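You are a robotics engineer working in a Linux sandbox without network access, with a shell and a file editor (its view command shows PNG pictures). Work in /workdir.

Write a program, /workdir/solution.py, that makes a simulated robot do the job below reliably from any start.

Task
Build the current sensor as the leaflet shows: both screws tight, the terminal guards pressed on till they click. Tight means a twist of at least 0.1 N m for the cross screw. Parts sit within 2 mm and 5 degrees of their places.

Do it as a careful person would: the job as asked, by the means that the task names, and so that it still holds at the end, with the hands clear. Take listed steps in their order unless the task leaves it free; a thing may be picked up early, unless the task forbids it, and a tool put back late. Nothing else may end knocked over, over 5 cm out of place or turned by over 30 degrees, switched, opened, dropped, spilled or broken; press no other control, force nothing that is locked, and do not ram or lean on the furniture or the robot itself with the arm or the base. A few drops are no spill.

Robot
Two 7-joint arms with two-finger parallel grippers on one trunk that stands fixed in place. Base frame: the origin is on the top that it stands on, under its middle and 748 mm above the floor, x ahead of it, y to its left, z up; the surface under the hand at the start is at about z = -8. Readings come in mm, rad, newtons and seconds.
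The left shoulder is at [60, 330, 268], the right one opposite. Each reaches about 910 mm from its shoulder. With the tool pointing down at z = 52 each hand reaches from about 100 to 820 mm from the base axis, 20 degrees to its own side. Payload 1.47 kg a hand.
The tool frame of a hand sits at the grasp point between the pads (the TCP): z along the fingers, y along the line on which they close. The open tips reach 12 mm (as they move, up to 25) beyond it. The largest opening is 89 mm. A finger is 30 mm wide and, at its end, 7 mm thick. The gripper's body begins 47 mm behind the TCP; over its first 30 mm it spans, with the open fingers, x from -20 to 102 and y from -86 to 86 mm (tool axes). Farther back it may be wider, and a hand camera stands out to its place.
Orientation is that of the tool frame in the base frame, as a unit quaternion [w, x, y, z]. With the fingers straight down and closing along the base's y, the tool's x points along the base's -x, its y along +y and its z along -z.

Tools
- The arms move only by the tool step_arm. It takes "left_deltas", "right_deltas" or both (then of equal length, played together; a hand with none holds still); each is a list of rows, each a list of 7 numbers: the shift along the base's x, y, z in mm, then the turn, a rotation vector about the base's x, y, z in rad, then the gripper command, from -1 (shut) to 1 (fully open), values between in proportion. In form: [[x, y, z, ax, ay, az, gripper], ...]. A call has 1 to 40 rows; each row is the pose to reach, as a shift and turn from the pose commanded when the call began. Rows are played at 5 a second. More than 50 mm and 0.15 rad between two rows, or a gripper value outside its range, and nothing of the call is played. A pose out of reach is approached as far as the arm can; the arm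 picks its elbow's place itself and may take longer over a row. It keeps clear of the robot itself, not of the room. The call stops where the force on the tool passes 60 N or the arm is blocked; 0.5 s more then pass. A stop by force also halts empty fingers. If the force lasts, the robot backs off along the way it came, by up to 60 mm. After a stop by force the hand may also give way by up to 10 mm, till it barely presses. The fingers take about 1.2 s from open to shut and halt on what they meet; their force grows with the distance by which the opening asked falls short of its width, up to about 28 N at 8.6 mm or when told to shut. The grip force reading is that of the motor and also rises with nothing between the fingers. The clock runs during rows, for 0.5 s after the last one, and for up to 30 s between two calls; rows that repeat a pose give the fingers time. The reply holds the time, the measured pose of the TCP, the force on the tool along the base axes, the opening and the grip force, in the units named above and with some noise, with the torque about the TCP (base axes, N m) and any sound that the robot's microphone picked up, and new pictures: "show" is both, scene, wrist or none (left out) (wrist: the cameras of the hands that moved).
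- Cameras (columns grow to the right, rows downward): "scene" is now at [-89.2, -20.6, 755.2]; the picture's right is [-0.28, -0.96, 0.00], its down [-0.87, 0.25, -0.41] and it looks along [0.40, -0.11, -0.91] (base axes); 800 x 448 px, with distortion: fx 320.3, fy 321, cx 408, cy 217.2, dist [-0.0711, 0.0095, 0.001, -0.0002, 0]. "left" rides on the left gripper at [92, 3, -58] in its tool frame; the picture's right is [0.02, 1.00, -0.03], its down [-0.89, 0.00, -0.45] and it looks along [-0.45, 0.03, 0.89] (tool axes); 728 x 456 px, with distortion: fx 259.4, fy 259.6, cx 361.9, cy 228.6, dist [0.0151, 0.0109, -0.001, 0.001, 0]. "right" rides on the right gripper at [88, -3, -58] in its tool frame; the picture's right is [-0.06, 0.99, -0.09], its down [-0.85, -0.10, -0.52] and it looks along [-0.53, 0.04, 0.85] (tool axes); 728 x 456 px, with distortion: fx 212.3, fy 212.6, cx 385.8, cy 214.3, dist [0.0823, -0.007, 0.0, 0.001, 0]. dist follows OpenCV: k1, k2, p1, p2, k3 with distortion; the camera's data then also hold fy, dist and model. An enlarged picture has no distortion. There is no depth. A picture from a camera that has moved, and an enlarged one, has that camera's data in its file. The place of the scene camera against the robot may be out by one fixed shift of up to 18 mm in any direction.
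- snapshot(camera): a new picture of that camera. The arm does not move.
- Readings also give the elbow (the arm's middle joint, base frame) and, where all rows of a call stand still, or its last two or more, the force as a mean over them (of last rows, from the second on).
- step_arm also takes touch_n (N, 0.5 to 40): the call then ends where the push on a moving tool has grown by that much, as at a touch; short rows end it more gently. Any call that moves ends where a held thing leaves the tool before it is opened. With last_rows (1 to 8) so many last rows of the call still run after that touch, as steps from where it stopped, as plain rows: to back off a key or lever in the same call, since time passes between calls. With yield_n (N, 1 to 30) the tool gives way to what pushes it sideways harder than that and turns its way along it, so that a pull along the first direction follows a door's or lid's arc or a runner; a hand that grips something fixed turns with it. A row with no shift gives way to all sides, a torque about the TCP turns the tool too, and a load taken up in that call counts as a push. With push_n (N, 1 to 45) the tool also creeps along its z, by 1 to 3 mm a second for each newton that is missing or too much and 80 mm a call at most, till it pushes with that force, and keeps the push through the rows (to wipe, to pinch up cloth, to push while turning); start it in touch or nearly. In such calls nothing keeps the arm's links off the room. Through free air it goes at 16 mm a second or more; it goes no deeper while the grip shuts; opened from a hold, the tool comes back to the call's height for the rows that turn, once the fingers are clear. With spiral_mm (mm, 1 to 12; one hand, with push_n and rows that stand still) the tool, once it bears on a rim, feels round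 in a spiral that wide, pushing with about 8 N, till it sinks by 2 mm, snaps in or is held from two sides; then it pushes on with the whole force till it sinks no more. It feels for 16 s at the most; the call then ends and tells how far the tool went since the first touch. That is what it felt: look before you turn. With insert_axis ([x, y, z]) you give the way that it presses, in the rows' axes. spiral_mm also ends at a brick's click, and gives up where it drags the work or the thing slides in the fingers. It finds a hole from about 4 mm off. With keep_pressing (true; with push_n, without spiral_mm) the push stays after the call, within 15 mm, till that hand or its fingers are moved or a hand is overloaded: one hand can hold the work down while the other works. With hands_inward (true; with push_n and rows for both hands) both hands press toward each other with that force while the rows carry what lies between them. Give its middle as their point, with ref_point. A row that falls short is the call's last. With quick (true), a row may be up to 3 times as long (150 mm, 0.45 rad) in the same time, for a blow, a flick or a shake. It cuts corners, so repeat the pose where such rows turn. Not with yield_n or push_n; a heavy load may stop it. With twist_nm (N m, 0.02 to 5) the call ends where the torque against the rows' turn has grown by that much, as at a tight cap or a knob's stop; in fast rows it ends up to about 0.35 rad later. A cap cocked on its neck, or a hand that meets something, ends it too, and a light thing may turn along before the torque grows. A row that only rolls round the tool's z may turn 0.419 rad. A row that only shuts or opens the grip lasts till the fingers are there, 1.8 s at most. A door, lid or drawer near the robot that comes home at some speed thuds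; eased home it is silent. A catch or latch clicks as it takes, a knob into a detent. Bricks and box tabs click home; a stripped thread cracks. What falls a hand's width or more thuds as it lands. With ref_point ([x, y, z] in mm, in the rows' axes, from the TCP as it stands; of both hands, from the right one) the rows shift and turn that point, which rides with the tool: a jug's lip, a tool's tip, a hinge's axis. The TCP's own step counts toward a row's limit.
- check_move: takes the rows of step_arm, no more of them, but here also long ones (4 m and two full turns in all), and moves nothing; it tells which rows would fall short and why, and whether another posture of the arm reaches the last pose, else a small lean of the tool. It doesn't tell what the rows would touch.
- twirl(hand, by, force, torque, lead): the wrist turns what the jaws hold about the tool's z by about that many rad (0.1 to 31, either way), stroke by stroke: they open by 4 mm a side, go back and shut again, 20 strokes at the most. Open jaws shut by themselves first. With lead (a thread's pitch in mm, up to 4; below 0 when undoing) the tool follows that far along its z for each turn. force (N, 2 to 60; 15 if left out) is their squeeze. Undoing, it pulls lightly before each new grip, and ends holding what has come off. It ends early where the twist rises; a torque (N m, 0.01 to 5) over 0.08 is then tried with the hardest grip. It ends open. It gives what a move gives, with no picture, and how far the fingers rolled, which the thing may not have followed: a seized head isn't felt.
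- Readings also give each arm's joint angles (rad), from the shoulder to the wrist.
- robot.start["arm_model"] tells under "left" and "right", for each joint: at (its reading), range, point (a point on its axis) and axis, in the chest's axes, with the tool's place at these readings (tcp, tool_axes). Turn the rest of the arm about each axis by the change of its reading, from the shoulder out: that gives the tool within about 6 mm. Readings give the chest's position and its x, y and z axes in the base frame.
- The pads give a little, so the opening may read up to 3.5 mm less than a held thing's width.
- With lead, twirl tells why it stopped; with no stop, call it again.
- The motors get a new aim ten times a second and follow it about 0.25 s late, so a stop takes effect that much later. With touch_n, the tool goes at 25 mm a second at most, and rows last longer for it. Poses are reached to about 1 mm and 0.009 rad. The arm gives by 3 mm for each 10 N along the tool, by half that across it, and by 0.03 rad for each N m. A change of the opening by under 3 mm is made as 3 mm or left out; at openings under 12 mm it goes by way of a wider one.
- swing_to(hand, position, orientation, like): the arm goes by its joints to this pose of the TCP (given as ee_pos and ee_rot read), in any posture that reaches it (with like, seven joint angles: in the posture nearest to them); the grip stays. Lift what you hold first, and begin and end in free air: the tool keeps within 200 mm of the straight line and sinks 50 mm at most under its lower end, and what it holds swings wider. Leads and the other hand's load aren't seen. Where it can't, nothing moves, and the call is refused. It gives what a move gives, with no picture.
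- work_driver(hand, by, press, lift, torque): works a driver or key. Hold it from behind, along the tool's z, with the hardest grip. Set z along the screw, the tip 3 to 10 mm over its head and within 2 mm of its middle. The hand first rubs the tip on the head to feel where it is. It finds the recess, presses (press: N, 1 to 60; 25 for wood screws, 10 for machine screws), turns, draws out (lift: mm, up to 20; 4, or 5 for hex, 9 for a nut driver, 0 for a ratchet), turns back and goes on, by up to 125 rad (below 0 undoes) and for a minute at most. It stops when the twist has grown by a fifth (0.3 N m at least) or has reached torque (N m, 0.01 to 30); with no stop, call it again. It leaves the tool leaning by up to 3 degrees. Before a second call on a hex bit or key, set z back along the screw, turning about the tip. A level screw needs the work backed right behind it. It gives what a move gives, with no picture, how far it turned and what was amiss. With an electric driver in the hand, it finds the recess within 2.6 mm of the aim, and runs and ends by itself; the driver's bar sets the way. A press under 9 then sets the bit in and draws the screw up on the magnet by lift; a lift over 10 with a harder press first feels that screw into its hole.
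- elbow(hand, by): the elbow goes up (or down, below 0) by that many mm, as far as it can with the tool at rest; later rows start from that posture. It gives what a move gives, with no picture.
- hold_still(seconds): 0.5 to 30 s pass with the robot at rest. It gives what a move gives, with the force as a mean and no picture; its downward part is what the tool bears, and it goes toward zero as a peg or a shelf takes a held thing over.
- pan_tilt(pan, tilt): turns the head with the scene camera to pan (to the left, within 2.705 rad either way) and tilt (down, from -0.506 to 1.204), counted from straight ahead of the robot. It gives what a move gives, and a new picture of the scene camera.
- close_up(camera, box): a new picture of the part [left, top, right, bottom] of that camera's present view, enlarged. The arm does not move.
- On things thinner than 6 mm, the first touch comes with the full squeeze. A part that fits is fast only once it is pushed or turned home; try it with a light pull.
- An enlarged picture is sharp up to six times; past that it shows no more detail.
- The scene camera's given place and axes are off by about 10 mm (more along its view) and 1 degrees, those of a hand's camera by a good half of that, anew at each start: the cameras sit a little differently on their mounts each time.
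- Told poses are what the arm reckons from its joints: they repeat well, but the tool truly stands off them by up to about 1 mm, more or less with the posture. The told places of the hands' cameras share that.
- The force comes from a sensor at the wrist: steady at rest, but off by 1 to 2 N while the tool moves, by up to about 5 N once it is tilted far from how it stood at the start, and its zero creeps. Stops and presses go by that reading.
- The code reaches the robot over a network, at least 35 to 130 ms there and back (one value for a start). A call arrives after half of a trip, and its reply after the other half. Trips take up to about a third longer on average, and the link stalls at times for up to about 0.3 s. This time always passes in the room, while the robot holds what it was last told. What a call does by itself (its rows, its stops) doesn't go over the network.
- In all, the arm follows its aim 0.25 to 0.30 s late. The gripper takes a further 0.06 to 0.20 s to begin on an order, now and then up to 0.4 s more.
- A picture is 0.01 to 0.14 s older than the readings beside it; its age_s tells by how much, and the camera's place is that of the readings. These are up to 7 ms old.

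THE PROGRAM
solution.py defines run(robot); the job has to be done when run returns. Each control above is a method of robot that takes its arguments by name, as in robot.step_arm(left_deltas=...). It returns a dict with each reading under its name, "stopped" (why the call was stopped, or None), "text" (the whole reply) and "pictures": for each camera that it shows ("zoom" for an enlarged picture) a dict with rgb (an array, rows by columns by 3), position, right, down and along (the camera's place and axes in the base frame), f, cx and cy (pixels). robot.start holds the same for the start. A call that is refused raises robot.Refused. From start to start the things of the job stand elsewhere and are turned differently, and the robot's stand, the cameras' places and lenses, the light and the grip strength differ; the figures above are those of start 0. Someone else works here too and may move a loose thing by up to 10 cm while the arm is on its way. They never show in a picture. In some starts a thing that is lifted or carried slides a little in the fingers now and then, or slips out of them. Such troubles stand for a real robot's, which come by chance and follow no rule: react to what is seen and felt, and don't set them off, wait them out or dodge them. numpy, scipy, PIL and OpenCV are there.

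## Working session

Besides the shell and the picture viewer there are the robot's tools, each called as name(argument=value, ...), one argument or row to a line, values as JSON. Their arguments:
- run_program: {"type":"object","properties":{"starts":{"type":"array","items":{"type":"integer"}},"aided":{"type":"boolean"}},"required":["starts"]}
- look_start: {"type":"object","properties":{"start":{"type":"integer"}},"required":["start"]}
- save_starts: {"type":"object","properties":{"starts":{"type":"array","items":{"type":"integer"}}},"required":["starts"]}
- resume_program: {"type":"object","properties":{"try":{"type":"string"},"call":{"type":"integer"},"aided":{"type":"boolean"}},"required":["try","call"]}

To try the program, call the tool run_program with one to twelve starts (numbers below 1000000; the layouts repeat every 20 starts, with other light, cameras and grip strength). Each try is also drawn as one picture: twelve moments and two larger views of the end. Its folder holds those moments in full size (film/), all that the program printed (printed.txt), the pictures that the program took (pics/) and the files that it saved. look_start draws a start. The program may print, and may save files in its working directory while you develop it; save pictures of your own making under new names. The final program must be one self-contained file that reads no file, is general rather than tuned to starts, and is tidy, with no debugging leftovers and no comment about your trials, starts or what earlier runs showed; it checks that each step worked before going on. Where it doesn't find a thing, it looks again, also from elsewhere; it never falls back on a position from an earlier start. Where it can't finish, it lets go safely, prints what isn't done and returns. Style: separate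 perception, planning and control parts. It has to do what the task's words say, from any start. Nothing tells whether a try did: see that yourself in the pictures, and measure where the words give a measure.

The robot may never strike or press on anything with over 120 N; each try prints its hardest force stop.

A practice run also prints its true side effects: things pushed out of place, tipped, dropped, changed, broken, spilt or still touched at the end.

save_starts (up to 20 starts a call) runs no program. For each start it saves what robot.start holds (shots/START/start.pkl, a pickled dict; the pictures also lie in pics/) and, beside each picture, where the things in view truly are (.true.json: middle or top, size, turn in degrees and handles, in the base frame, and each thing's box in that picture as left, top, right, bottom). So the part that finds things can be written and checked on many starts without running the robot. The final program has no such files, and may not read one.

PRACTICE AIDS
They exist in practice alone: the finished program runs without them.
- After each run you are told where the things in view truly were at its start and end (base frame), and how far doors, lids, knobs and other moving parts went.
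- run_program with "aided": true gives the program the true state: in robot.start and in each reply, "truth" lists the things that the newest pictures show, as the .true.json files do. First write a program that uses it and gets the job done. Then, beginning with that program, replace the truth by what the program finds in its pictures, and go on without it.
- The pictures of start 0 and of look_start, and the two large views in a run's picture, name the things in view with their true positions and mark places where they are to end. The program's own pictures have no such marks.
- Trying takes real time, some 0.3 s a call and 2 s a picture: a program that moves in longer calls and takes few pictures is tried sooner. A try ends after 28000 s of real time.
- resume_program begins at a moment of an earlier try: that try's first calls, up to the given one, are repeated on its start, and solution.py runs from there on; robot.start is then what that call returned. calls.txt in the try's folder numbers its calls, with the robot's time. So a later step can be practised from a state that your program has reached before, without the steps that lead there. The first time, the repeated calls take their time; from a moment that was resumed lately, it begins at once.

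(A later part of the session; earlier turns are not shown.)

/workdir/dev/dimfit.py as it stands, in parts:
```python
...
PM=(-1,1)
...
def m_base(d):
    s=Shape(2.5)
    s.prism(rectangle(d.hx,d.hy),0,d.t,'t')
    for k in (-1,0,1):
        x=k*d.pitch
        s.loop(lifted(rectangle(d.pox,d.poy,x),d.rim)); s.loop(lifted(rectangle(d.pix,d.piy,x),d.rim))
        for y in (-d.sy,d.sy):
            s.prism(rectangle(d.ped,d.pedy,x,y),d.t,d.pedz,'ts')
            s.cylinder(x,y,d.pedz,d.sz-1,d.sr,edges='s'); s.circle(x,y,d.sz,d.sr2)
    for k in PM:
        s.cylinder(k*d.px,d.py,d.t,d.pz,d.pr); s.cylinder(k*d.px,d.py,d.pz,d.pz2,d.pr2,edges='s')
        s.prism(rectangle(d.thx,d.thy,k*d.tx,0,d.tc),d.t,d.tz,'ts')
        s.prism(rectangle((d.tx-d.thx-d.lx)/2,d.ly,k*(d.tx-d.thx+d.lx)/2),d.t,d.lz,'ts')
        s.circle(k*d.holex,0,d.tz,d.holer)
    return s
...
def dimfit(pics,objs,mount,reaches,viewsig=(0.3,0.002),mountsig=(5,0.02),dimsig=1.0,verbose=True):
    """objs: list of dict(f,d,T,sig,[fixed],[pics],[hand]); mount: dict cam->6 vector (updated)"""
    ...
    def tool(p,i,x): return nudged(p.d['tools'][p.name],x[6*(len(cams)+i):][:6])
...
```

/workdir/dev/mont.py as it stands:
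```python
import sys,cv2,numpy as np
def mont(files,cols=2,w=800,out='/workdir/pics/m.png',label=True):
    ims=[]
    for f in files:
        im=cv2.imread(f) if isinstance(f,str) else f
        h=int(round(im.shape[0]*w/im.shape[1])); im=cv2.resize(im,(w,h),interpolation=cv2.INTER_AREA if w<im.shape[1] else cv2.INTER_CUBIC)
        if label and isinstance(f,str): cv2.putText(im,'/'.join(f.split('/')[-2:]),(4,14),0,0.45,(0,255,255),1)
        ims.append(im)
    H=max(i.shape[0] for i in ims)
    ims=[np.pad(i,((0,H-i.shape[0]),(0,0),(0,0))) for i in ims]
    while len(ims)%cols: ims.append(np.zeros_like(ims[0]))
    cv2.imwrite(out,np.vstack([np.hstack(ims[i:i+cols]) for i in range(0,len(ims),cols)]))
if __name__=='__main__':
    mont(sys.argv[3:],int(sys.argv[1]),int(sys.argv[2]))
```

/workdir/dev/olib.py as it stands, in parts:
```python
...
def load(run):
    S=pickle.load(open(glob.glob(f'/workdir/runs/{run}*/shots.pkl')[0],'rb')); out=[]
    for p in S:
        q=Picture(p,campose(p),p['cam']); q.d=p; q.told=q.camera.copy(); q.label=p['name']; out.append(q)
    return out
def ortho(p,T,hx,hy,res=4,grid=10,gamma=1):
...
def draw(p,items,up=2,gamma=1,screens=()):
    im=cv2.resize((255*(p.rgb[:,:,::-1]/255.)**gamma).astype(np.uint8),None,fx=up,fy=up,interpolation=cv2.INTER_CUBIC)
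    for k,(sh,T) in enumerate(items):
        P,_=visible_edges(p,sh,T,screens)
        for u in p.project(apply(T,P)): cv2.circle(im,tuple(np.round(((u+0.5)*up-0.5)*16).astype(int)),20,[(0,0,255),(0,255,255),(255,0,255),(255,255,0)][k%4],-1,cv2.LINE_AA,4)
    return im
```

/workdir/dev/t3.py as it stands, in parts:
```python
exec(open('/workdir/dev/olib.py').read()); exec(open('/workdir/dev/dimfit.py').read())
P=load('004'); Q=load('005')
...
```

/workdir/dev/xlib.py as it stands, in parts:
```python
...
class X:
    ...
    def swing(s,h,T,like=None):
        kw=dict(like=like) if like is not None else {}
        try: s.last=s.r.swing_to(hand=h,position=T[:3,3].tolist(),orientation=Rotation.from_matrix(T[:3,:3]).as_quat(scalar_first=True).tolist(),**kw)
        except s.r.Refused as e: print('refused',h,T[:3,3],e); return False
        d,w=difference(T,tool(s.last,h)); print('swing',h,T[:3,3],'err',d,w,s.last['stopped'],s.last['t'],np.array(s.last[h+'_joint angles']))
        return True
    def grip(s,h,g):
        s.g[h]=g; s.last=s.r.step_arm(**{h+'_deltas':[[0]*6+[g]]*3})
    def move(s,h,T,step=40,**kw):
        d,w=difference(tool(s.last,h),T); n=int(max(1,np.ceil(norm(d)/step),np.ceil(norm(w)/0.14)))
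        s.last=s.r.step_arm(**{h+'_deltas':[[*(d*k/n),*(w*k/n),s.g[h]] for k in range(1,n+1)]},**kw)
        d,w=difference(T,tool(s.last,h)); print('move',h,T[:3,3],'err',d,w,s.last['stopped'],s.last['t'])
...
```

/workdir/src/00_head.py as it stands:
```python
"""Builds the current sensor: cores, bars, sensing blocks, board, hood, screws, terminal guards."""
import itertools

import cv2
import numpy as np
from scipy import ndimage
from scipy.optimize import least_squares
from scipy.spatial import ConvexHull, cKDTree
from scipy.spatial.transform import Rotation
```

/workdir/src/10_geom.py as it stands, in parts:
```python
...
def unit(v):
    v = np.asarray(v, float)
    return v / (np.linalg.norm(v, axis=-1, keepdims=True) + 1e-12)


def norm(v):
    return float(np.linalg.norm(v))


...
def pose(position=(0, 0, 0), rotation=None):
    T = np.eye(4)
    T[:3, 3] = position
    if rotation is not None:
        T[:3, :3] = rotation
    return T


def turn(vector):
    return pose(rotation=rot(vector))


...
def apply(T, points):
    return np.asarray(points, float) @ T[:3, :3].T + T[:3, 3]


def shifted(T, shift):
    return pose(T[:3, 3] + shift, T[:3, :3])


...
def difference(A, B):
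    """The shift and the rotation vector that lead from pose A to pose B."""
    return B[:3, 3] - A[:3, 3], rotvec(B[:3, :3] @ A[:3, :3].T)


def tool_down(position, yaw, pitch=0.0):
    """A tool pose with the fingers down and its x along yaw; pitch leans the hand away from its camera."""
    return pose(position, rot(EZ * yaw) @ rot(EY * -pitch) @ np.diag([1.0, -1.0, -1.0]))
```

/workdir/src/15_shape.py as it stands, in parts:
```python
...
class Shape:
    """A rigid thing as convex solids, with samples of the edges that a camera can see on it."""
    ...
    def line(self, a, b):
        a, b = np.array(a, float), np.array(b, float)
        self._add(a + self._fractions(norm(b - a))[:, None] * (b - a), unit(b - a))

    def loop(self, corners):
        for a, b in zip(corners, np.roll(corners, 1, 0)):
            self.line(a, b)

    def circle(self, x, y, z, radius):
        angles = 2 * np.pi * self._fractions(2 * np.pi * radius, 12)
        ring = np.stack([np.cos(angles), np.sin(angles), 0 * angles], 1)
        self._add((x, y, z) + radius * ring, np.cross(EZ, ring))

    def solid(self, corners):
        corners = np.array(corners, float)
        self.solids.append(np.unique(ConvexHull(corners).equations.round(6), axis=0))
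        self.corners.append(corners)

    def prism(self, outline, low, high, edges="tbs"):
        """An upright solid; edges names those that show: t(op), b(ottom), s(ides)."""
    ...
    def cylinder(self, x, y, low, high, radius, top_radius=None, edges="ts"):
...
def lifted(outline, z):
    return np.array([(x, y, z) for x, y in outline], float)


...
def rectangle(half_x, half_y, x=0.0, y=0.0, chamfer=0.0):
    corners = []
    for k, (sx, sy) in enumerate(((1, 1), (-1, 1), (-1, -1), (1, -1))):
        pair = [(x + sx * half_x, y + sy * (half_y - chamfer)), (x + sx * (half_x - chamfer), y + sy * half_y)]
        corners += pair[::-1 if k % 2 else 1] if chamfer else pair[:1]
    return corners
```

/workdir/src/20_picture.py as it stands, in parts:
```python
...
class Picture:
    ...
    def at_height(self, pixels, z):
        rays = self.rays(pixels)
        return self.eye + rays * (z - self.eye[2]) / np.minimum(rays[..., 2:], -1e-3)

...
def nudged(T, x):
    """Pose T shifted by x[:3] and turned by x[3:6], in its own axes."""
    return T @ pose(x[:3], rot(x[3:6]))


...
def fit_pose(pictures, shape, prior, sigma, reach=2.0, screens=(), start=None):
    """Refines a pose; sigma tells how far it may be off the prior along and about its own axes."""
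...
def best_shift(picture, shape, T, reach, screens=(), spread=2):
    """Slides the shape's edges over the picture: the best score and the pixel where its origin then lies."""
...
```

View /workdir/pics/m.png

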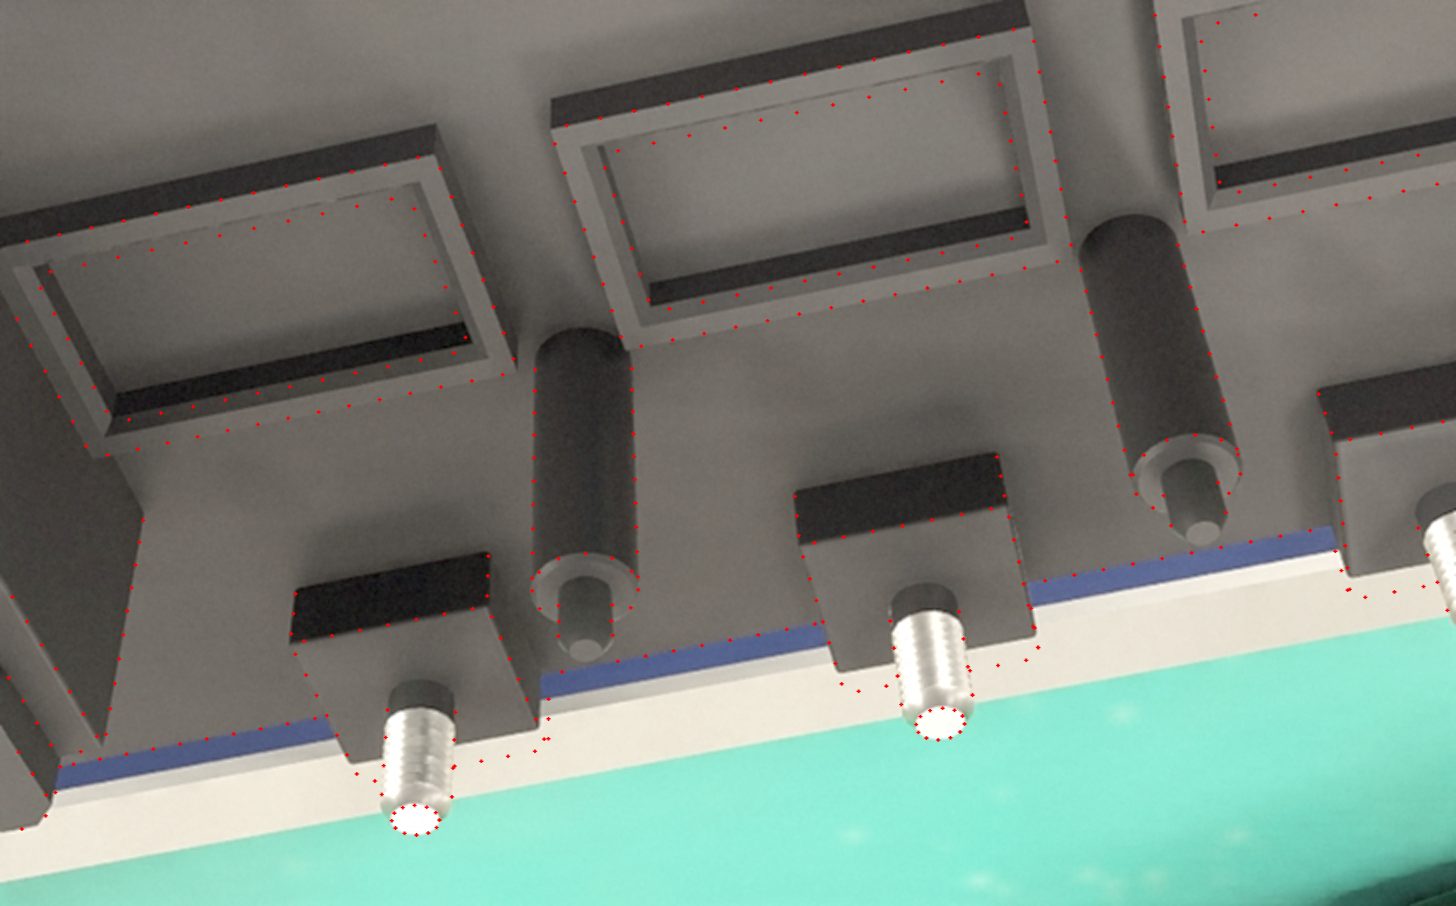

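```bash
cd /workdir; python3 - <<'EOF'
s=open('dev/dimfit.py').read()
s=s.replace("s.loop(lifted(rectangle(d.pix,d.piy,x),d.rim))","s.loop(lifted(rectangle(d.pix,d.piy,x),d.rim2))")
s=s.replace("rectangle(d.ped,d.pedy,x,y)","rectangle(d.ped,d.pedy,x,np.sign(y)*d.pedc)")
s=s.replace("d.pz2,d.pr2,edges='s')","d.pz2-1.5,d.pr2,edges='s'); s.circle(k*d.px,d.py,d.pz2,1.0)")
s+='''
def m_core(d):
    s=Shape(1.0)
    o=[(-d.hx,0),(d.hx,0),(d.hx,d.h),(d.ix,d.h),(d.ix,d.f),(-d.ix,d.f),(-d.ix,d.h),(-d.hx,d.h)]
    for k in PM:
        s.loop([(x,k*d.hy,z) for x,z in o]); s.prism(rectangle((d.hx-d.ix)/2,d.hy,k*(d.hx+d.ix)/2),0,d.h,'')
    for x,z in o: s.line((x,-d.hy,z),(x,d.hy,z))
    s.prism(rectangle(d.hx,d.hy),0,d.f,''); return s
d_core=dict(hx=14,hy=7.5,h=22.7,ix=8.4,f=6)
def m_bar(d):
    s=Shape(1.5); s.prism(rectangle(d.hx,d.hy,chamfer=d.c),0,d.h,'tb')
    for k in PM: s.circle(0,k*d.y,d.h,d.r)
    return s
d_bar=dict(hx=7.6,hy=50,c=2,h=3.8,y=41.65,r=3.1)
def m_block(d):
    s=Shape(1.0)
    for k in PM: s.prism(rectangle(d.hx,(d.hy-d.iy)/2,0,k*(d.hy+d.iy)/2),d.z0,d.h)
    s.prism(rectangle(d.bx,d.iy),0,d.bh,'tb')
    for k in (-1,0,1): s.loop(lifted(rectangle(d.px,d.py,k*d.pp),d.bh))
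    return s
d_block=dict(hx=12.2,hy=10.3,iy=7.9,h=13.7,z0=0,bx=8,bh=13.2,px=1.2,py=3.8,pp=4.2)
def m_board(d):
    s=Shape(2); s.prism(rectangle(d.hx,d.hy,chamfer=d.c),0,d.h,'t')
    for k in PM: s.circle(k*d.px,d.py,d.h,d.r); s.prism(rectangle(d.qx,d.qy,k*d.cx,d.cy),d.h,d.ch,'t')
    s.cylinder(0,d.y,d.h,d.z-1,d.R,edges='s'); s.circle(0,d.y,d.z,d.R1); s.circle(0,d.y,d.z,d.R2)
    return s
d_board=dict(hx=62.3,hy=20.7,c=2,h=1.9,px=21.28,py=14.19,r=2.2,qx=3.8,qy=2.8,cx=42.5,cy=-2,ch=2.9,y=-6.6,z=19,R=7,R1=6.2,R2=5)
def m_hood(d):
    s=Shape(2.5); s.prism(rectangle(d.hx,d.hy),d.h-2.8,d.h,'t')
    for k in PM:
        s.circle(k*d.x,0,d.h,d.r); s.prism(rectangle(d.hx,1.4,0,k*(d.hy-1.4)),0,d.h,''); s.line((-d.hx,k*d.hy,0),(d.hx,k*d.hy,0))
        for j in PM: s.line((j*d.hx,k*d.hy,0),(j*d.hx,k*d.hy,d.h))
    s.circle(0,d.y,d.h,d.R); return s
d_hood=dict(hx=80.7,hy=26.5,h=21.8,x=70.1,r=3.1,y=-6.6,R=7.8)
def m_guard(d):
    s=Shape(1.5); s.prism(rectangle(d.hx,d.hy),0,d.h); return s
d_guard=dict(hx=54.6,hy=6.6,h=13.2)
def m_holder(d):
    s=Shape(1.5); s.prism(rectangle(d.hx,d.hy,chamfer=d.c),0,d.h,'tb')
    for k in PM: s.circle(k*d.x,0,d.h-0.7,d.r)
    return s
d_holder=dict(hx=33,hy=13,c=2,h=15,x=17,r=3.2)
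def m_rack(d):
    s=Shape(2.5)
    for k in PM: s.prism(rectangle(d.w,d.hy,k*d.x),0,d.h)
    s.prism(rectangle(d.x-d.w,d.sw),0,d.sh,'tb'); return s
def start(pics,f,d,T,mount,yaws=(0,),reach=8):
    for p in pics: p.camera=nudged(p.told,mount[p.name])
    sh=f(NS(**d)); best=None
    for y in yaws:
        T1=T@turn(EZ*np.radians(y)); sc,u=best_shift(pics[0],sh,T1,reach,spread=4)
        if best is None or sc>best[0]: best=(sc,pose(pics[0].at_height(u,T[2,3]),T1[:3,:3]))
    return best[1]
'''
open('dev/dimfit.py','w').write(s)
EOF
cat > dev/t4.py <<'EOF'
exec(open('/workdir/dev/olib.py').read()); exec(open('/workdir/dev/dimfit.py').read())
P=load('004'); Q=load('005'); D=np.radians
mount,fd,bd,FT,BT=pickle.load(open('dev/cal14b.pkl','rb'))
for k in 't rim pedz sz pz tz lz'.split(): bd[k]+=0.9
bd.update(pedy=8.1,pedc=40.4,rim2=6.7,pix=14.3,piy=7.8,pz2=33.4); BT=shifted(BT,-EZ*0.9)
F=dict(f=m_fix,d=fd,T=FT,sig=[5,5,5,.001,.001,.05]); B=dict(f=m_base,d=bd,T=BT,sig=[5,5,5,.001,.001,.05],fixed=['t'])
dimfit(P[:8]+Q[:14],[F,B],mount,[1,0.6,0.6,0.5],viewsig=(0.4,0.002),dimsig=0.5)
pickle.dump((mount,F['d'],B['d'],F['T'],B['T']),open('dev/cal14c.pkl','wb'))
ims=[]
Z=-1.25
for f,d,pics,pos,yaw,free in [(m_core,d_core,P[8:12],(196,63,Z),-153,0),(m_block,d_block,P[12:16],(235,199,Z),12,0),(m_bar,d_bar,P[16:19],(337,253,Z),-89,0),(m_board,d_board,P[20:24],(328,-287,6.5),-45,1),(m_hood,d_hood,P[24:28],(457,-255,Z),-94,0),(m_guard,d_guard,P[28:30],(237,-260,Z),-71,0),(m_holder,d_holder,P[34:37],(225,-62,Z),-86,2),(m_rack,dict(w=4,hy=62,x=30,h=12,sw=4,sh=4),Q[17:21],(390,195,Z),4,2),(m_rack,dict(w=4,hy=18,x=45,h=12,sw=4,sh=4),Q[14:17],(330,-275,Z),-86,2)]:
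    T=pose(pos,rot(EZ*D(yaw)))
    if free==2: T=start(pics,f,d,T,mount,(-6,-3,0,3,6),25)
    if free==1:
        for p in pics: p.camera=nudged(p.told,mount[p.name])
        T=max((fit_pose(pics,f(NS(**d)),T,[3,3,3,.2,.2,.05],4,start=T@turn([a,b,0])) for a in (-.07,0,.07) for b in (-.1,.1)),key=lambda f:f.support).pose
    o=dict(f=f,d=d,T=T,sig=[3,3,0.5,.002,.002,.03] if free!=1 else [3,3,3,.1,.1,.1],fixed=['h'] if free==1 else [])
    dimfit(pics,[o],dict(mount),[2,1.5,1],dimsig=0,verbose=False,mountsig=(0,0),viewsig=(0.15,0.001))
    dimfit(pics,[o],dict(mount),([5,4,3,2,2] if free==2 else [])+[1.2,1,0.6,0.6,0.5],viewsig=(0.15,0.001),dimsig=0.7 if free!=2 else 3,mountsig=(0,0))
    ims.append(draw(pics[1],[(o['shape'],o['T'])],1))
mont(ims,3,560)
EOF
time python3 dev/t4.py | grep -v mount
```

```text
support 0.81
m_fix [344.49 -48.81   8.61] yaw -86.34 tilt 0.04 hx=112.10?, hy=65.99, t=8.69, ox=96.42?, oy=62.31, c=3.08, ix=87.60, iy=53.50, h=4.69, px=104.39?, py=54.17, pz=2.77, pr=4.38
m_base [344.52 -48.8    8.76] yaw -86.34 tilt 0.06 hx=81.17, hy=49.04, t=3.80, pitch=42.52, pox=17.05, poy=10.73, pix=14.41, piy=7.76, rim=7.93, sy=41.60, ped=8.34, pedy=7.89, pedz=10.46, sz=23.16, sr=2.82, sr2=1.89, px=21.27, py=14.19, pz=28.24, pr=3.73, pz2=33.89, pr2=1.86, thx=7.12, thy=23.26, tx=70.39, tc=1.91, tz=32.43, lx=59.69, ly=20.69, lz=28.36, holex=70.03, holer=2.91, pedc=40.21, rim2=7.01
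support 0.88
support 0.93
m_core [196.11  63.19  -0.67] yaw -153.13 tilt 0.09 hx=14.09, hy=7.49, h=22.61, ix=8.54, f=5.58
support 0.79
support 0.89
m_block [234.92 199.36  -0.48] yaw 11.61 tilt 0.13 hx=12.15, hy=10.24, iy=7.83, h=13.27, z0=0.32, bx=8.12, bh=13.55, px=1.19, py=3.82, pp=4.26
support 0.95
support 0.96
m_bar [337.03 252.75  -0.63] yaw -88.58 tilt 0.05 hx=7.64, hy=50.17, c=1.93, h=3.70, y=41.60, r=3.10
support 0.80
support 0.88
m_board [ 328.55 -288.46    6.03] yaw -45.45 tilt 6.27 hx=62.52, hy=20.79, c=1.89, h=1.90, px=21.24, py=14.15, r=2.24, qx=3.92, qy=2.88, cx=42.36, cy=-1.89, ch=2.88, y=-6.78, z=19.83, R=6.77, R1=5.79, R2=5.78
support 0.89
support 0.98
m_hood [ 456.64 -255.75   -0.31] yaw -93.58 tilt 0.06 hx=80.83, hy=26.50, h=21.37, x=70.38, r=3.27, y=-7.55, R=8.34
support 0.78
support 0.92
m_guard [ 236.54 -259.58   -0.69] yaw -70.74 tilt 0.29 hx=54.17, hy=6.40, h=12.95
support 0.63
support 0.99
m_holder [224.86 -56.31  -1.08] yaw -86.35 tilt 0.11 hx=34.13, hy=13.29, c=1.93, h=13.25, x=17.00?, r=3.20?
support 0.48
support 0.87
m_rack [399.62 185.25  -0.73] yaw 3.66 tilt 0.07 w=4.00, hy=62.24, x=28.14, h=11.64, sw=4.02, sh=3.57
support 0.33
support 0.52
m_rack [ 333.76 -275.09   -0.36] yaw -86.33 tilt 0.03 w=4.03, hy=20.00, x=45.13, h=9.50, sw=4.03, sh=3.48
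real	0m10.884s
user	0m12.940s
sys	0m0.673s
```

View /workdir/pics/m.png

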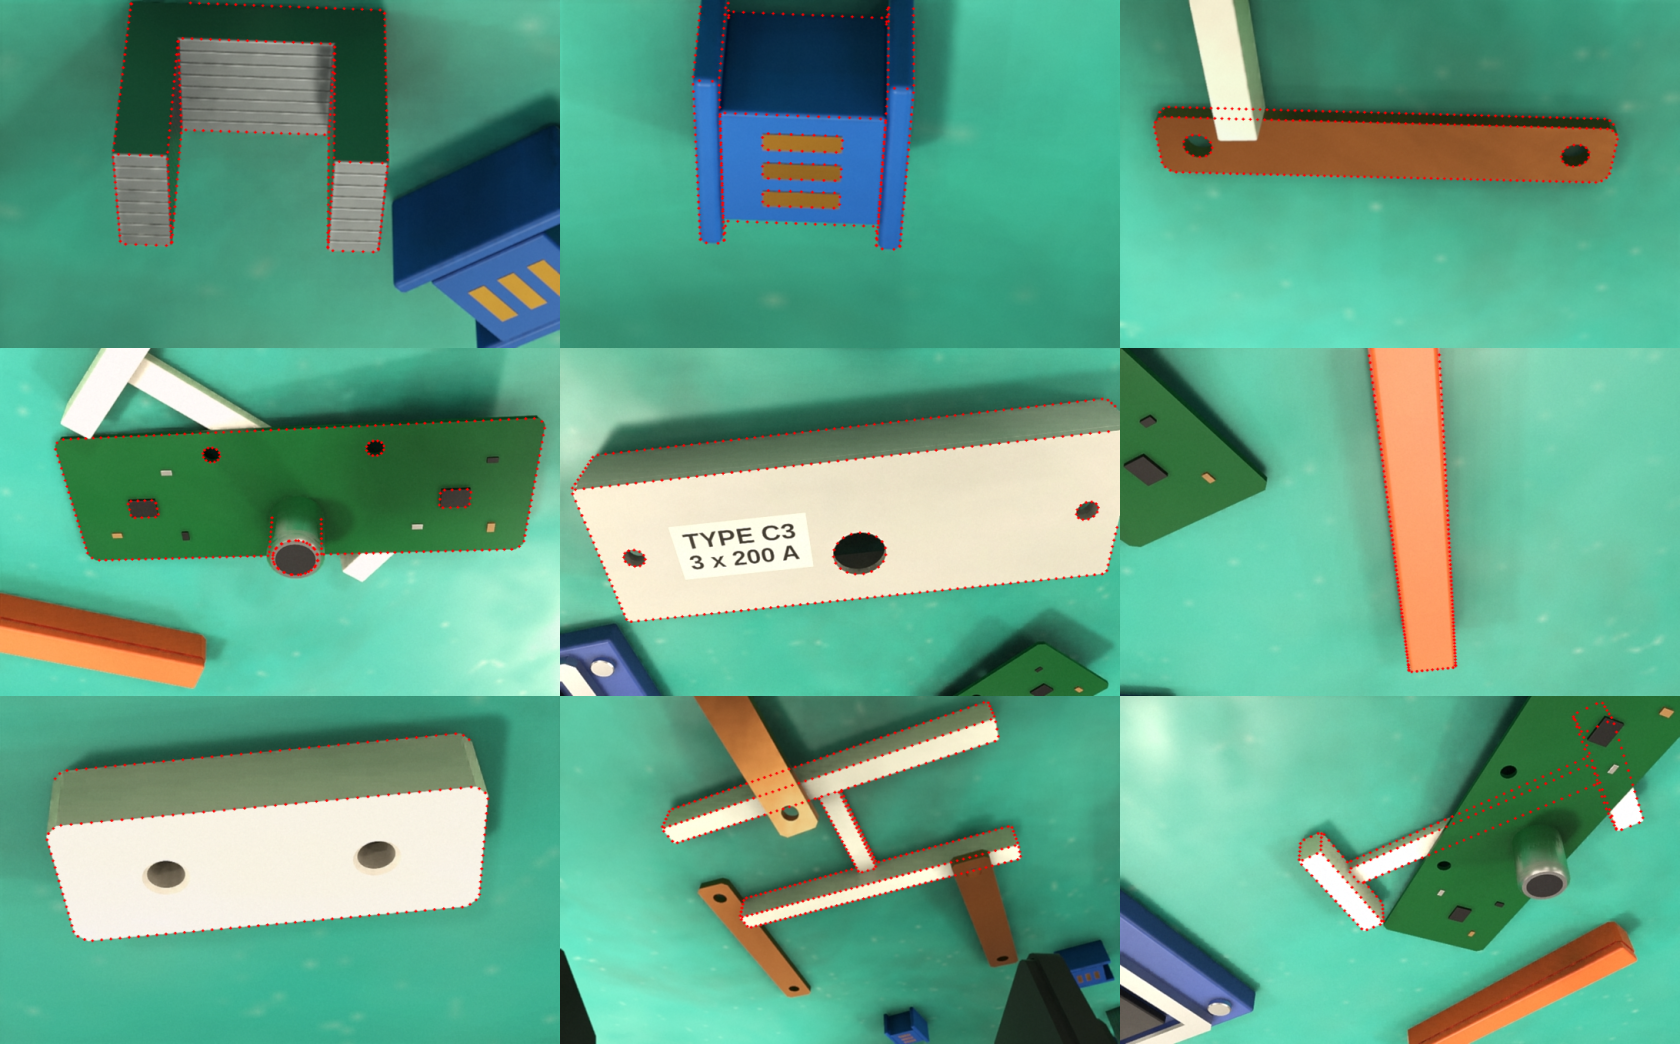

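```bash
cd /workdir; cat >> dev/dimfit.py <<'EOF'
def m_screw(d):
    s=Shape(0.6)
    s.cylinder(0,0,0,d.h-1,d.R,edges='sb'); s.cylinder(0,0,d.h-1,d.h,d.R,d.R2,edges='t'); s.cylinder(0,0,-d.l+1,0,d.r,edges='s'); s.cylinder(0,0,-d.l,-d.l+1,d.r2,d.r,edges='b')
    return s
d_screw=dict(h=4,R=5,R2=3.8,l=11,r=2.7,r2=1.8)
def tipz(g): return -30+np.sqrt(55**2-(g/2-9)**2)
def m_fingers(g):
    def fingers(d):
        s=Shape(1.5); z=tipz(g)
        for k in PM:
            for (y0,y1,hx,zt,c,z0) in ((d.y0,d.y1,d.px,d.pz,d.pc,-38),(d.y1,d.y2,d.hx,0,d.c,-40),(d.y2,d.y3,d.bx,d.bz,6,-40)):
                arc=[(hx-c+c*np.cos(a),zt-c+c*np.sin(a)) for a in np.linspace(0,np.pi/2,4)]
                o=[(hx,z0)]+arc+[(-x,q) for x,q in arc[::-1]]+[(-hx,z0)]
                A=[[(x,k*(g/2+y),z+q) for x,q in o] for y in (y0,y1)]
                s.solid(A[0]+A[1])
                for L in ((A[0],) if y0==d.y0 else (A[1],)):
                    for a,b in zip(L,L[1:]): s.line(a,b)
        return s
    return fingers
d_fing=dict(y0=0,y1=2,y2=6,y3=12,px=15,pz=-1,pc=3.5,hx=16,c=4.5,bx=8,bz=-8)
EOF
cat > dev/t5.py <<'EOF'
exec(open('/workdir/dev/olib.py').read()); exec(open('/workdir/dev/dimfit.py').read())
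P=load('004'); Q=load('005'); D=np.radians
mount,fd,bd,FT,BT=pickle.load(open('dev/cal14c.pkl','rb'))
for p in P+Q:
    if p.name!='scene': p.camera=nudged(p.told,mount[p.name])
ims=[]
pics=P[30:34]; sh=m_screw(NS(**d_screw)); best=[]
for y in range(0,360,10):
    T=pose((369,-387,4),rot(EZ*D(y))@rot(EY*D(75.5))); sc,u=best_shift(pics[0],sh,T,8,spread=6); best.append((sc,y,pose(pics[0].at_height(u,4),T[:3,:3])))
best.sort(key=lambda b:-b[0]); print([(round(b[0],2),b[1]) for b in best[:8]])
o=dict(f=m_screw,d=d_screw,T=best[0][2],sig=[2,2,2,.1,.1,0])
dimfit(pics,[o],dict(mount),[1.2,1,0.6,0.6,0.5],viewsig=(0.15,0.001),dimsig=0.5,mountsig=(0,0))
ims+=[draw(p,[(o['shape'],o['T'])],1) for p in pics[:3]]
for pics in ([Q[40]],[Q[41]],[Q[43]],[Q[24],Q[28],Q[36]],[Q[21],Q[31],Q[33]]):
    g=pics[0].d['gaps']['right']
    o=dict(f=m_fingers(g),d=d_fing,T=np.eye(4),sig=[1,1,1,.002,.002,.002],hand='right')
    dimfit(pics,[o],dict(mount),[2,1.2,1,0.6,0.6,0.5],viewsig=(0.1,0.001),dimsig=0.5*(len(pics)>1),mountsig=(0,0)); print(g)
    ims+=[draw(pics[len(pics)//2],[(o['shape'],pics[0].d['tools']['right']@o['T'])],1,gamma=0.5)]
p=P[37]; a,b=p.at_height([[108,332],[715,55]],13.5); print(a,b,norm(a-b)); T=pose(a,rot(EZ*np.arctan2(*(b-a)[1::-1])))@pose([96,0,0])
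mont(ims[:3]+ims[4:7],3,560); im=cv2.imread('pics/m.png'); o=ortho(p,T,105,20,8)[:,:1680]; cv2.imwrite('pics/m.png',np.vstack([im,o]))
EOF
time python3 dev/t5.py | grep -v mount
```

```text
[(0.51, 290), (0.51, 300), (0.38, 310), (0.38, 280), (0.36, 210), (0.35, 200), (0.35, 110), (0.35, 20)]
support 0.87
m_screw [ 370.66 -390.13    4.27] yaw -70.00 tilt 75.53 h=3.81, R=5.14, R2=4.07, l=11.32, r=2.79, r2=1.94
support 0.53
fingers [ 1.2  -0.15 -1.25] yaw 0.11 tilt 0.12 y0=0.00, y1=2.00, y2=6.00, y3=12.00, px=15.00, pz=-1.00, pc=3.50, hx=16.00, c=4.50, bx=8.00, bz=-8.00
66.7
support 0.62
fingers [ 0.19 -0.17 -0.86] yaw -0.06 tilt 0.04 y0=0.00, y1=2.00, y2=6.00, y3=12.00, px=15.00, pz=-1.00, pc=3.50, hx=16.00, c=4.50, bx=8.00, bz=-8.00
45.0
support 0.52
fingers [ 2.72 -0.12 -0.84] yaw 0.13 tilt 0.06 y0=0.00, y1=2.00, y2=6.00, y3=12.00, px=15.00, pz=-1.00, pc=3.50, hx=16.00, c=4.50, bx=8.00, bz=-8.00
18.0
support 0.80
fingers [-0.39 -0.45  0.06] yaw 0.22 tilt 0.02 y0=-0.00, y1=2.00?, y2=6.85, y3=13.88, px=14.65, pz=-0.75, pc=3.40?, hx=15.98, c=3.86?, bx=8.01, bz=-7.84
18.0
support 0.70
fingers [-0.22 -0.56  0.  ] yaw 0.03 tilt 0.07 y0=0.38, y1=2.00?, y2=7.31, y3=11.43, px=14.70, pz=-0.60, pc=3.62?, hx=15.95, c=3.88?, bx=8.12, bz=-7.46
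88.7
[ 491.13 -125.95   13.5 ] [460.83  66.85  13.5 ] 195.17204272405726
real	0m1.851s
user	0m1.791s
sys	0m0.199s
```

View /workdir/pics/m.png

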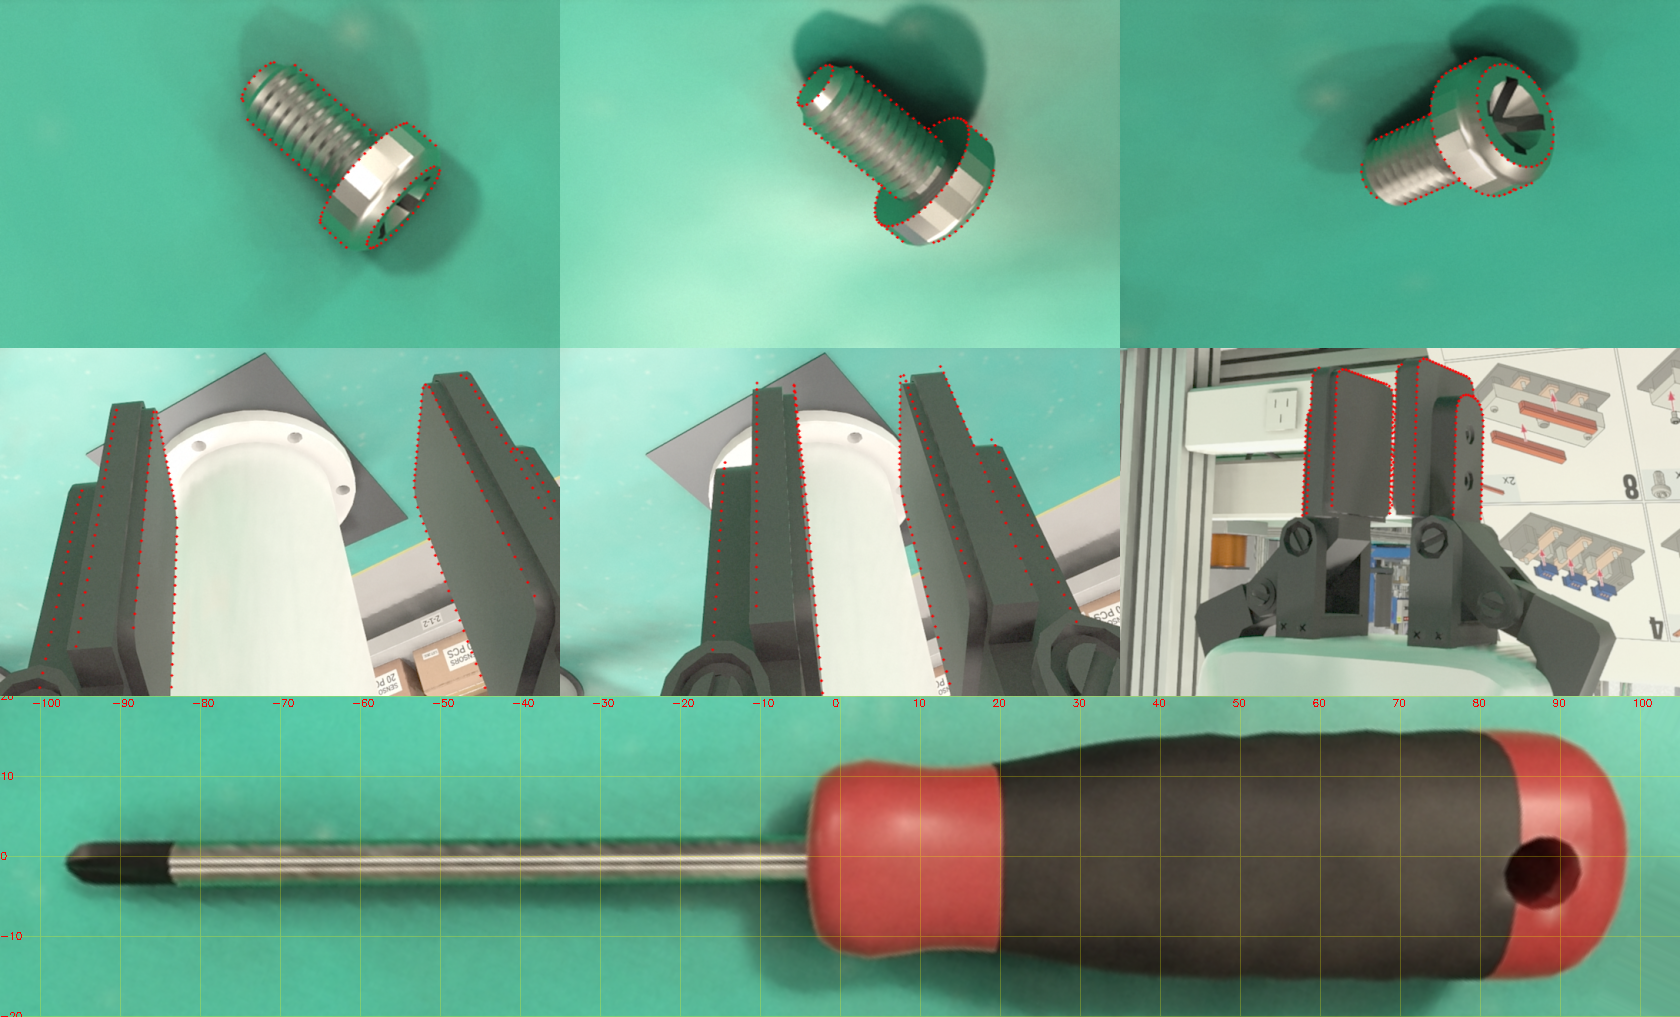

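```bash
cd /workdir
cat > src/16_models.py <<'EOF'
SIGNS = (-1, 1)

# Sizes at scale 1. The base's x runs along it, its y toward the two pins, its z up from its underside.
PITCH, STUD_Y, PIN, SCREW_X = 42.52, 41.6, (21.26, 14.18), 70.4
FLOOR_Z, PEDESTAL_Z, STUD_Z, LEDGE_Z, TOWER_Z = 3.8, 10.45, 23.16, 28.3, 32.43
BAR_THICKNESS, HOOD_HEIGHT, HOOD_WALL = 3.75, 21.6, 2.84
CONNECTOR_Y, CONNECTOR_RADIUS = -7.55, 7.0
HEAD_RADIUS, HEAD_HEIGHT, SHANK = 5.15, 3.8, 11.33
PLATE_THICKNESS = 10.0
FULL_GAP = 88.8


def base_shape():
    s = Shape(2.5)
    s.prism(rectangle(81.2, 49.08), 0, FLOOR_Z, "t")
    for x in (-PITCH, 0, PITCH):
        s.loop(lifted(rectangle(17.05, 10.73, x), 7.93))
        s.loop(lifted(rectangle(14.42, 7.78, x), 7.0))
        for k in SIGNS:
            s.prism(rectangle(8.34, 7.89, x, k * 40.21), FLOOR_Z, PEDESTAL_Z, "ts")
            s.cylinder(x, k * STUD_Y, PEDESTAL_Z + 4, STUD_Z - 1, 2.82, edges="s")
            s.circle(x, k * STUD_Y, STUD_Z, 1.89)
    for k in SIGNS:
        s.cylinder(k * PIN[0], PIN[1], FLOOR_Z, LEDGE_Z, 3.73)
        s.cylinder(k * PIN[0], PIN[1], LEDGE_Z, 33.0, 1.86, edges="s")
        s.prism(rectangle(7.12, 23.26, k * SCREW_X, 0, 1.9), FLOOR_Z, TOWER_Z, "ts")
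        s.prism(rectangle(1.79, 20.69, k * 61.48), FLOOR_Z, LEDGE_Z, "ts")
        s.circle(k * SCREW_X, 0, TOWER_Z - 0.6, 2.9)
    return s


def fixture_shape(scale):
    """The blue plate with its frame; the origin lies on the plate, under the base."""
    s = Shape(4.0)
    x, y = 81.2 * scale + 6.4, 49.08 * scale + 4.42
    s.prism(rectangle(x + 24.5, y + 12.5), -PLATE_THICKNESS, 0, "t")
    s.loop(lifted(rectangle(x, y), 4.55))
    s.loop(lifted(rectangle(x + 8.82, y + 8.82, chamfer=3.08), 4.55))
    for k in SIGNS:
        s.prism(rectangle(4.4, y + 5.7, k * (x + 4.41)), 0, 4.55, "")
        s.prism(rectangle(x + 5.7, 4.4, 0, k * (y + 4.41)), 0, 4.55, "")
        for j in SIGNS:
            s.cylinder(k * (x + 16.79), j * (y + 0.67), 0, 2.62, 4.38, edges="t")
    return s


def core_shape():
    s = Shape(1.0)
    x, y, gap, floor, top = 14.12, 7.52, 8.52, 5.62, 22.65
    outline = [(-x, 0), (x, 0), (x, top), (gap, top), (gap, floor), (-gap, floor), (-gap, top), (-x, top)]
    for k in SIGNS:
        s.loop([(a, k * y, b) for a, b in outline])
        s.prism(rectangle((x - gap) / 2, y, k * (x + gap) / 2), 0, top, "")
    for a, b in outline:
        s.line((a, -y, b), (a, y, b))
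    s.prism(rectangle(x, y), 0, floor, "")
    return s


def bar_shape():
    s = Shape(1.5)
    s.prism(rectangle(50.17, 7.64, chamfer=1.9), 0, BAR_THICKNESS, "tb")
    for k in SIGNS:
        for z in (0, BAR_THICKNESS):
            s.circle(k * STUD_Y, 0, z, 3.1)
    return s


def block_shape():
    s = Shape(1.0)
    for k in SIGNS:
        s.prism(rectangle(12.15, 1.2, 0, k * 9.04), 0.2, 13.35)
    s.prism(rectangle(8.12, 7.84), 0, 13.6, "tb")
    for x in (-4.26, 0, 4.26):
        s.loop(lifted(rectangle(1.19, 3.8, x), 13.6))
    return s


def board_shape():
    s = Shape(2.0)
    s.prism(rectangle(62.45, 20.79, chamfer=1.9), 0, 1.9, "t")
    for k in SIGNS:
        s.circle(k * PIN[0], PIN[1], 1.9, 2.24)
        s.prism(rectangle(3.88, 2.88, k * 42.45, -1.89), 1.9, 2.88, "t")
    s.cylinder(0, CONNECTOR_Y, 1.9, 17.8, CONNECTOR_RADIUS, edges="s")
    for radius in (4.75, 6.15):
        s.circle(0, CONNECTOR_Y, 19.1, radius)
    return s


def hood_shape():
    s = Shape(2.5)
    x, y = 80.83, 26.5
    s.prism(rectangle(x, y), HOOD_HEIGHT - HOOD_WALL, HOOD_HEIGHT, "t")
    s.circle(0, CONNECTOR_Y, HOOD_HEIGHT, 8.34)
    for k in SIGNS:
        s.circle(k * SCREW_X, 0, HOOD_HEIGHT, 3.27)
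        s.prism(rectangle(x, HOOD_WALL / 2, 0, k * (y - HOOD_WALL / 2)), 0, HOOD_HEIGHT, "")
        s.line((-x, k * y, 0), (x, k * y, 0))
        for j in SIGNS:
            s.line((j * x, k * y, 0), (j * x, k * y, HOOD_HEIGHT))
    return s


def guard_shape():
    s = Shape(1.5)
    s.prism(rectangle(54.2, 6.42), 0, 13.0)
    return s


def screw_shape():
    """The origin lies under the head, z points from the tip to the head."""
    s = Shape(0.6)
    s.cylinder(0, 0, 0, HEAD_HEIGHT - 1, HEAD_RADIUS, edges="sb")
    s.cylinder(0, 0, HEAD_HEIGHT - 1, HEAD_HEIGHT, HEAD_RADIUS, 4.07, edges="t")
    s.cylinder(0, 0, 1 - SHANK, 0, 2.79, edges="s")
    s.cylinder(0, 0, -SHANK, 1 - SHANK, 1.94, 2.79, edges="b")
    return s


def driver_shape():
    """The origin lies at the handle's front end, z points from the tip to the handle."""
    s = Shape(2.0)
    profile = [(2, 11.0), (7, 12.2), (17, 11.2), (24, 11.6), (44, 14.8), (64, 15.4), (88, 15.5), (97, 12.5), (102, 5.0)]
    for (low, radius), (high, top_radius) in zip(profile, profile[1:]):
        s.cylinder(0, 0, low, high, radius, top_radius, "st" if high == 24 else "s")
    s.circle(0, 0, 85.5, 15.6)
    s.cylinder(0, 0, -92, 2, 2.6, edges="s")
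    return s


def rack_shape(half_span, half_length, height):
    s = Shape(2.5)
    for k in SIGNS:
        s.prism(rectangle(4.0, half_length, k * half_span), 0, height)
    s.prism(rectangle(half_span - 4.0, 4.0), 0, 4.0, "tb")
    return s


def holder_shape():
    s = Shape(1.5)
    s.prism(rectangle(34.1, 13.3, chamfer=1.9), 0, 13.25, "tb")
    for k in SIGNS:
        s.circle(k * 17.0, 0, 12.5, 3.2)
    return s


def tip_reach(gap):
    """How far the fingertips reach beyond the TCP at this opening."""
    return np.sqrt(55.0 ** 2 - (gap / 2 - 9.0) ** 2) - 30.0


def box_corners(x, y, z):
    return list(itertools.product(x, y, z))


def hand_boxes(gap):
    """The gripper as boxes in the tool frame: finger plates, their backs, links, body and camera."""
    tip, boxes = tip_reach(gap), []
    for x, y, z in (((-16, 16), (0, 7), (tip - 40, tip)), ((-8, 8), (7, 13.5), (tip - 40, tip - 8)),
                    ((-15, 15), (1, 34), (-50, tip - 41))):
        boxes += [(x, sorted(k * (gap / 2 + v) for v in y), z) for k in SIGNS]
    width = 62 + 0.27 * gap
    return boxes + [((-22, 22), (-54, 54), (-80, -47)), ((-10, 10), (-width, width), (-90, -40)),
                    ((-40, 40), (-50, 50), (-165, -80)), ((66, 104), (-20, 20), (-96, -56))]


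@functools.lru_cache(None)
def hand_shape(gap):
    s = Shape(fringe=0.7)
    for box in hand_boxes(gap):
        s.solid(box_corners(*box))
    return s
EOF
sed -i 's/^import itertools/import functools\nimport itertools/' src/00_head.py
cat > src/40_kinematics.py <<'EOF'
# ----------------------------------------------------------------------------------------------
# Planning: arm postures and free ways
# ----------------------------------------------------------------------------------------------

class Chain:
    """The kinematics of one arm; all methods work on many postures at once."""

    def __init__(self, reading, side):
        model = reading["arm_model"][side]
        chest = pose(reading["chest position"], np.array(reading["chest axes"]).T)
        self.rest = np.array(model["at"])
        self.low, self.high = np.array(model["range"]).T
        self.points = apply(chest, model["point"])
        self.axes = unit(np.array(model["axis"]) @ chest[:3, :3].T)
        axes = Rotation.from_matrix(np.array(model["tool_axes"]).T).as_matrix()
        self.tool = chest @ pose(model["tcp"], axes)
        self.shoulder = self.points[0]
        self.crosses = np.array([np.cross(np.eye(3), a) for a in self.axes])

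    def forward(self, q):
        """Tool poses, joint points and joint axes."""
        q = np.atleast_2d(q) - self.rest
        R, t = np.tile(np.eye(3), (len(q), 1, 1)), np.zeros((len(q), 3))
        points, axes = [], []
        for i, K in enumerate(self.crosses):
            points.append(R @ self.points[i] + t)
            axes.append(R @ self.axes[i])
            angle = q[:, i, None, None]
            R = R @ (np.eye(3) + np.sin(angle) * K + (1 - np.cos(angle)) * (K @ K))
            t = points[-1] - R @ self.points[i]
        T = np.tile(np.eye(4), (len(q), 1, 1))
        T[:, :3, :3], T[:, :3, 3] = R, t
        return T @ self.tool, np.stack(points, 1), np.stack(axes, 1)

    def solve(self, targets, seeds, rounds=25, margin=0.06):
        """Postures near the seeds for the target poses, and which of them get there."""
        q = np.array(np.atleast_2d(seeds), float)
        low, high = self.low + margin, self.high - margin
        free = np.ones(q.shape)
        for k in range(rounds + 1):
            T, points, axes = self.forward(q)
            spin = Rotation.from_matrix(targets[..., :3, :3] @ T[:, :3, :3].transpose(0, 2, 1)).as_rotvec()
            error = np.hstack([(targets[..., :3, 3] - T[:, :3, 3]) / 250, spin])
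            there = np.abs(error).max(1) < 1e-3
            if k == rounds or there.all():
                return q, there
            J = np.concatenate([np.cross(axes, T[:, None, :3, 3] - points) / 250, axes], 2) * free[..., None]
            step = (J @ np.linalg.solve(J.transpose(0, 2, 1) @ J + 1e-3 * np.eye(6), error[..., None]))[..., 0]
            q += step / np.maximum(np.abs(step).max(1, keepdims=True) / 0.6, 1)
            free = np.where((q < low) | (q > high), 0.05, 1.0)
            q = np.clip(q, low, high)
EOF
cat > solution.py <<'EOF'
exec(open('/workdir/dev/xlib.py').read())
exec(open('/workdir/src/40_kinematics.py').read())
import builtins,time
def run(robot):
    global print
    log=open('log.txt','w'); print=lambda *a: builtins.print(*a,file=log,flush=True)
    x=X(robot); D=np.radians; C=Chain(robot.start,'left')
    x.swing('right',tool_down([300,-520,280],D(-30)))
    def sw(T,seed):
        q,ok=C.solve(T,seed); print('want',q[0],ok); x.swing('left',T,q[0].tolist())
        print('  fk err',difference(C.forward(x.last['left_joint angles'])[0][0],tool(x.last,'left'))[0])
    sw(tool_down([350,250,250],0),[0.3,-0.5,0,2.2,0,1.4,0])
    sw(tool_down([350,250,150],0),[1.0,-0.5,-0.7,2.2,-0.4,1.4,0])
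    x.move('left',tool_down([350,250,130],0)); print(np.array(x.last['left_joint angles']))
    x.move('left',tool_down([350,0,130],0)); print(np.array(x.last['left_joint angles']))
    x.move('left',tool_down([350,250,130],0)); print(np.array(x.last['left_joint angles']))
    r=robot.check_move(left_deltas=[[-50,0,0,0,0,0,1],[-150,50,0,0,0,0,1],[-190,80,-100,0,0,0,1]]); print({k:v for k,v in r.items() if k!='truth'})
    r=robot.check_move(left_deltas=[[0,0,0,0,0,1.5,1],[0,0,0,0,0,3,1],[0,0,0,0,0,4,1]]); print(r['text'])
    r=robot.check_move(left_deltas=[[0,-100,0,0,0,0,1]]); print({k:v for k,v in r.items() if k!='truth'})
    r=robot.check_move(left_deltas=[[-270,-190,0,0,0,0,1],[-270,-208,-100,0,0,0,1]]); print(r['text'])
    sw(tool_down([166,405,100],D(35)),[-0.6,-0.3,0,2.9,3.0,-0.6,-3])
    sw(tool_down([166,405,100],D(-50)),[-0.6,-0.3,0,2.9,3.0,-0.6,1.5])
    sw(tool_down([166,405,100],D(120)),[-0.6,-0.3,0,2.9,3.0,-0.6,-1.5])
    r=robot.check_move(left_deltas=[[0,0,-75,0,0,0,1],[0,0,0,0,0,0,1],[100,-100,0,0,0,0,1],[180,-450,0,0,0,0,1]]); print(r['text'])
    sw(tool_down([230,-5,60],D(-90)),[1,0,0,2.2,0,1.4,0])
    x.grip('left',-0.6); x.grip('left',-0.6)
    def st(rows,**kw):
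        t=time.time(); t0=x.last['t']; r=x.last=robot.step_arm(left_deltas=[list(a)+[0]*(6-len(a))+[-0.6] for a in rows],**kw)
        print(rows[-1],kw,'->',r['left_ee_pos'],r['left_ee_rot'],r['left_ft_force'],r['left_moment'],r['stopped'],round(r['t']-t0,1),round(time.time()-t,1)); return r
    st([(0,0,0)]); st([(0.3,0,0)]); st([(0.3,0,0)]); st([(0,0.3,0)]); st([(0,0,-0.3)]); st([(0,0,0,0,0,0.004)]); st([(0,0,0,0.004,0,0)]);st([(0,0,0)]*4)
    st([(0,0,-20)]); st([(0,0,0)])
    r=st([(0,0,-2*k) for k in range(1,12)],touch_n=3); print(r['text'])
    st([(0,0,0)]*3); st([(0,0,1)]); st([(0,0,3)])
    st([(0,0,-0.5*k) for k in range(1,16)],touch_n=2); st([(0,0,0)]*3); st([(0,0,-1)]*3);st([(0,0,-1)]*3);st([(1,0,0)]*3); st([(0,0,5)])
    r=st([(0,0,0)]*15,push_n=10); print(r['text'][-300:]); st([(0,0,0)]*3); st([(0,0,30)])
    st([(0,0,-50)],touch_n=5); st([(0,0,0)]*3); st([(0,0,30)])
EOF
```

```text
(no output)
```

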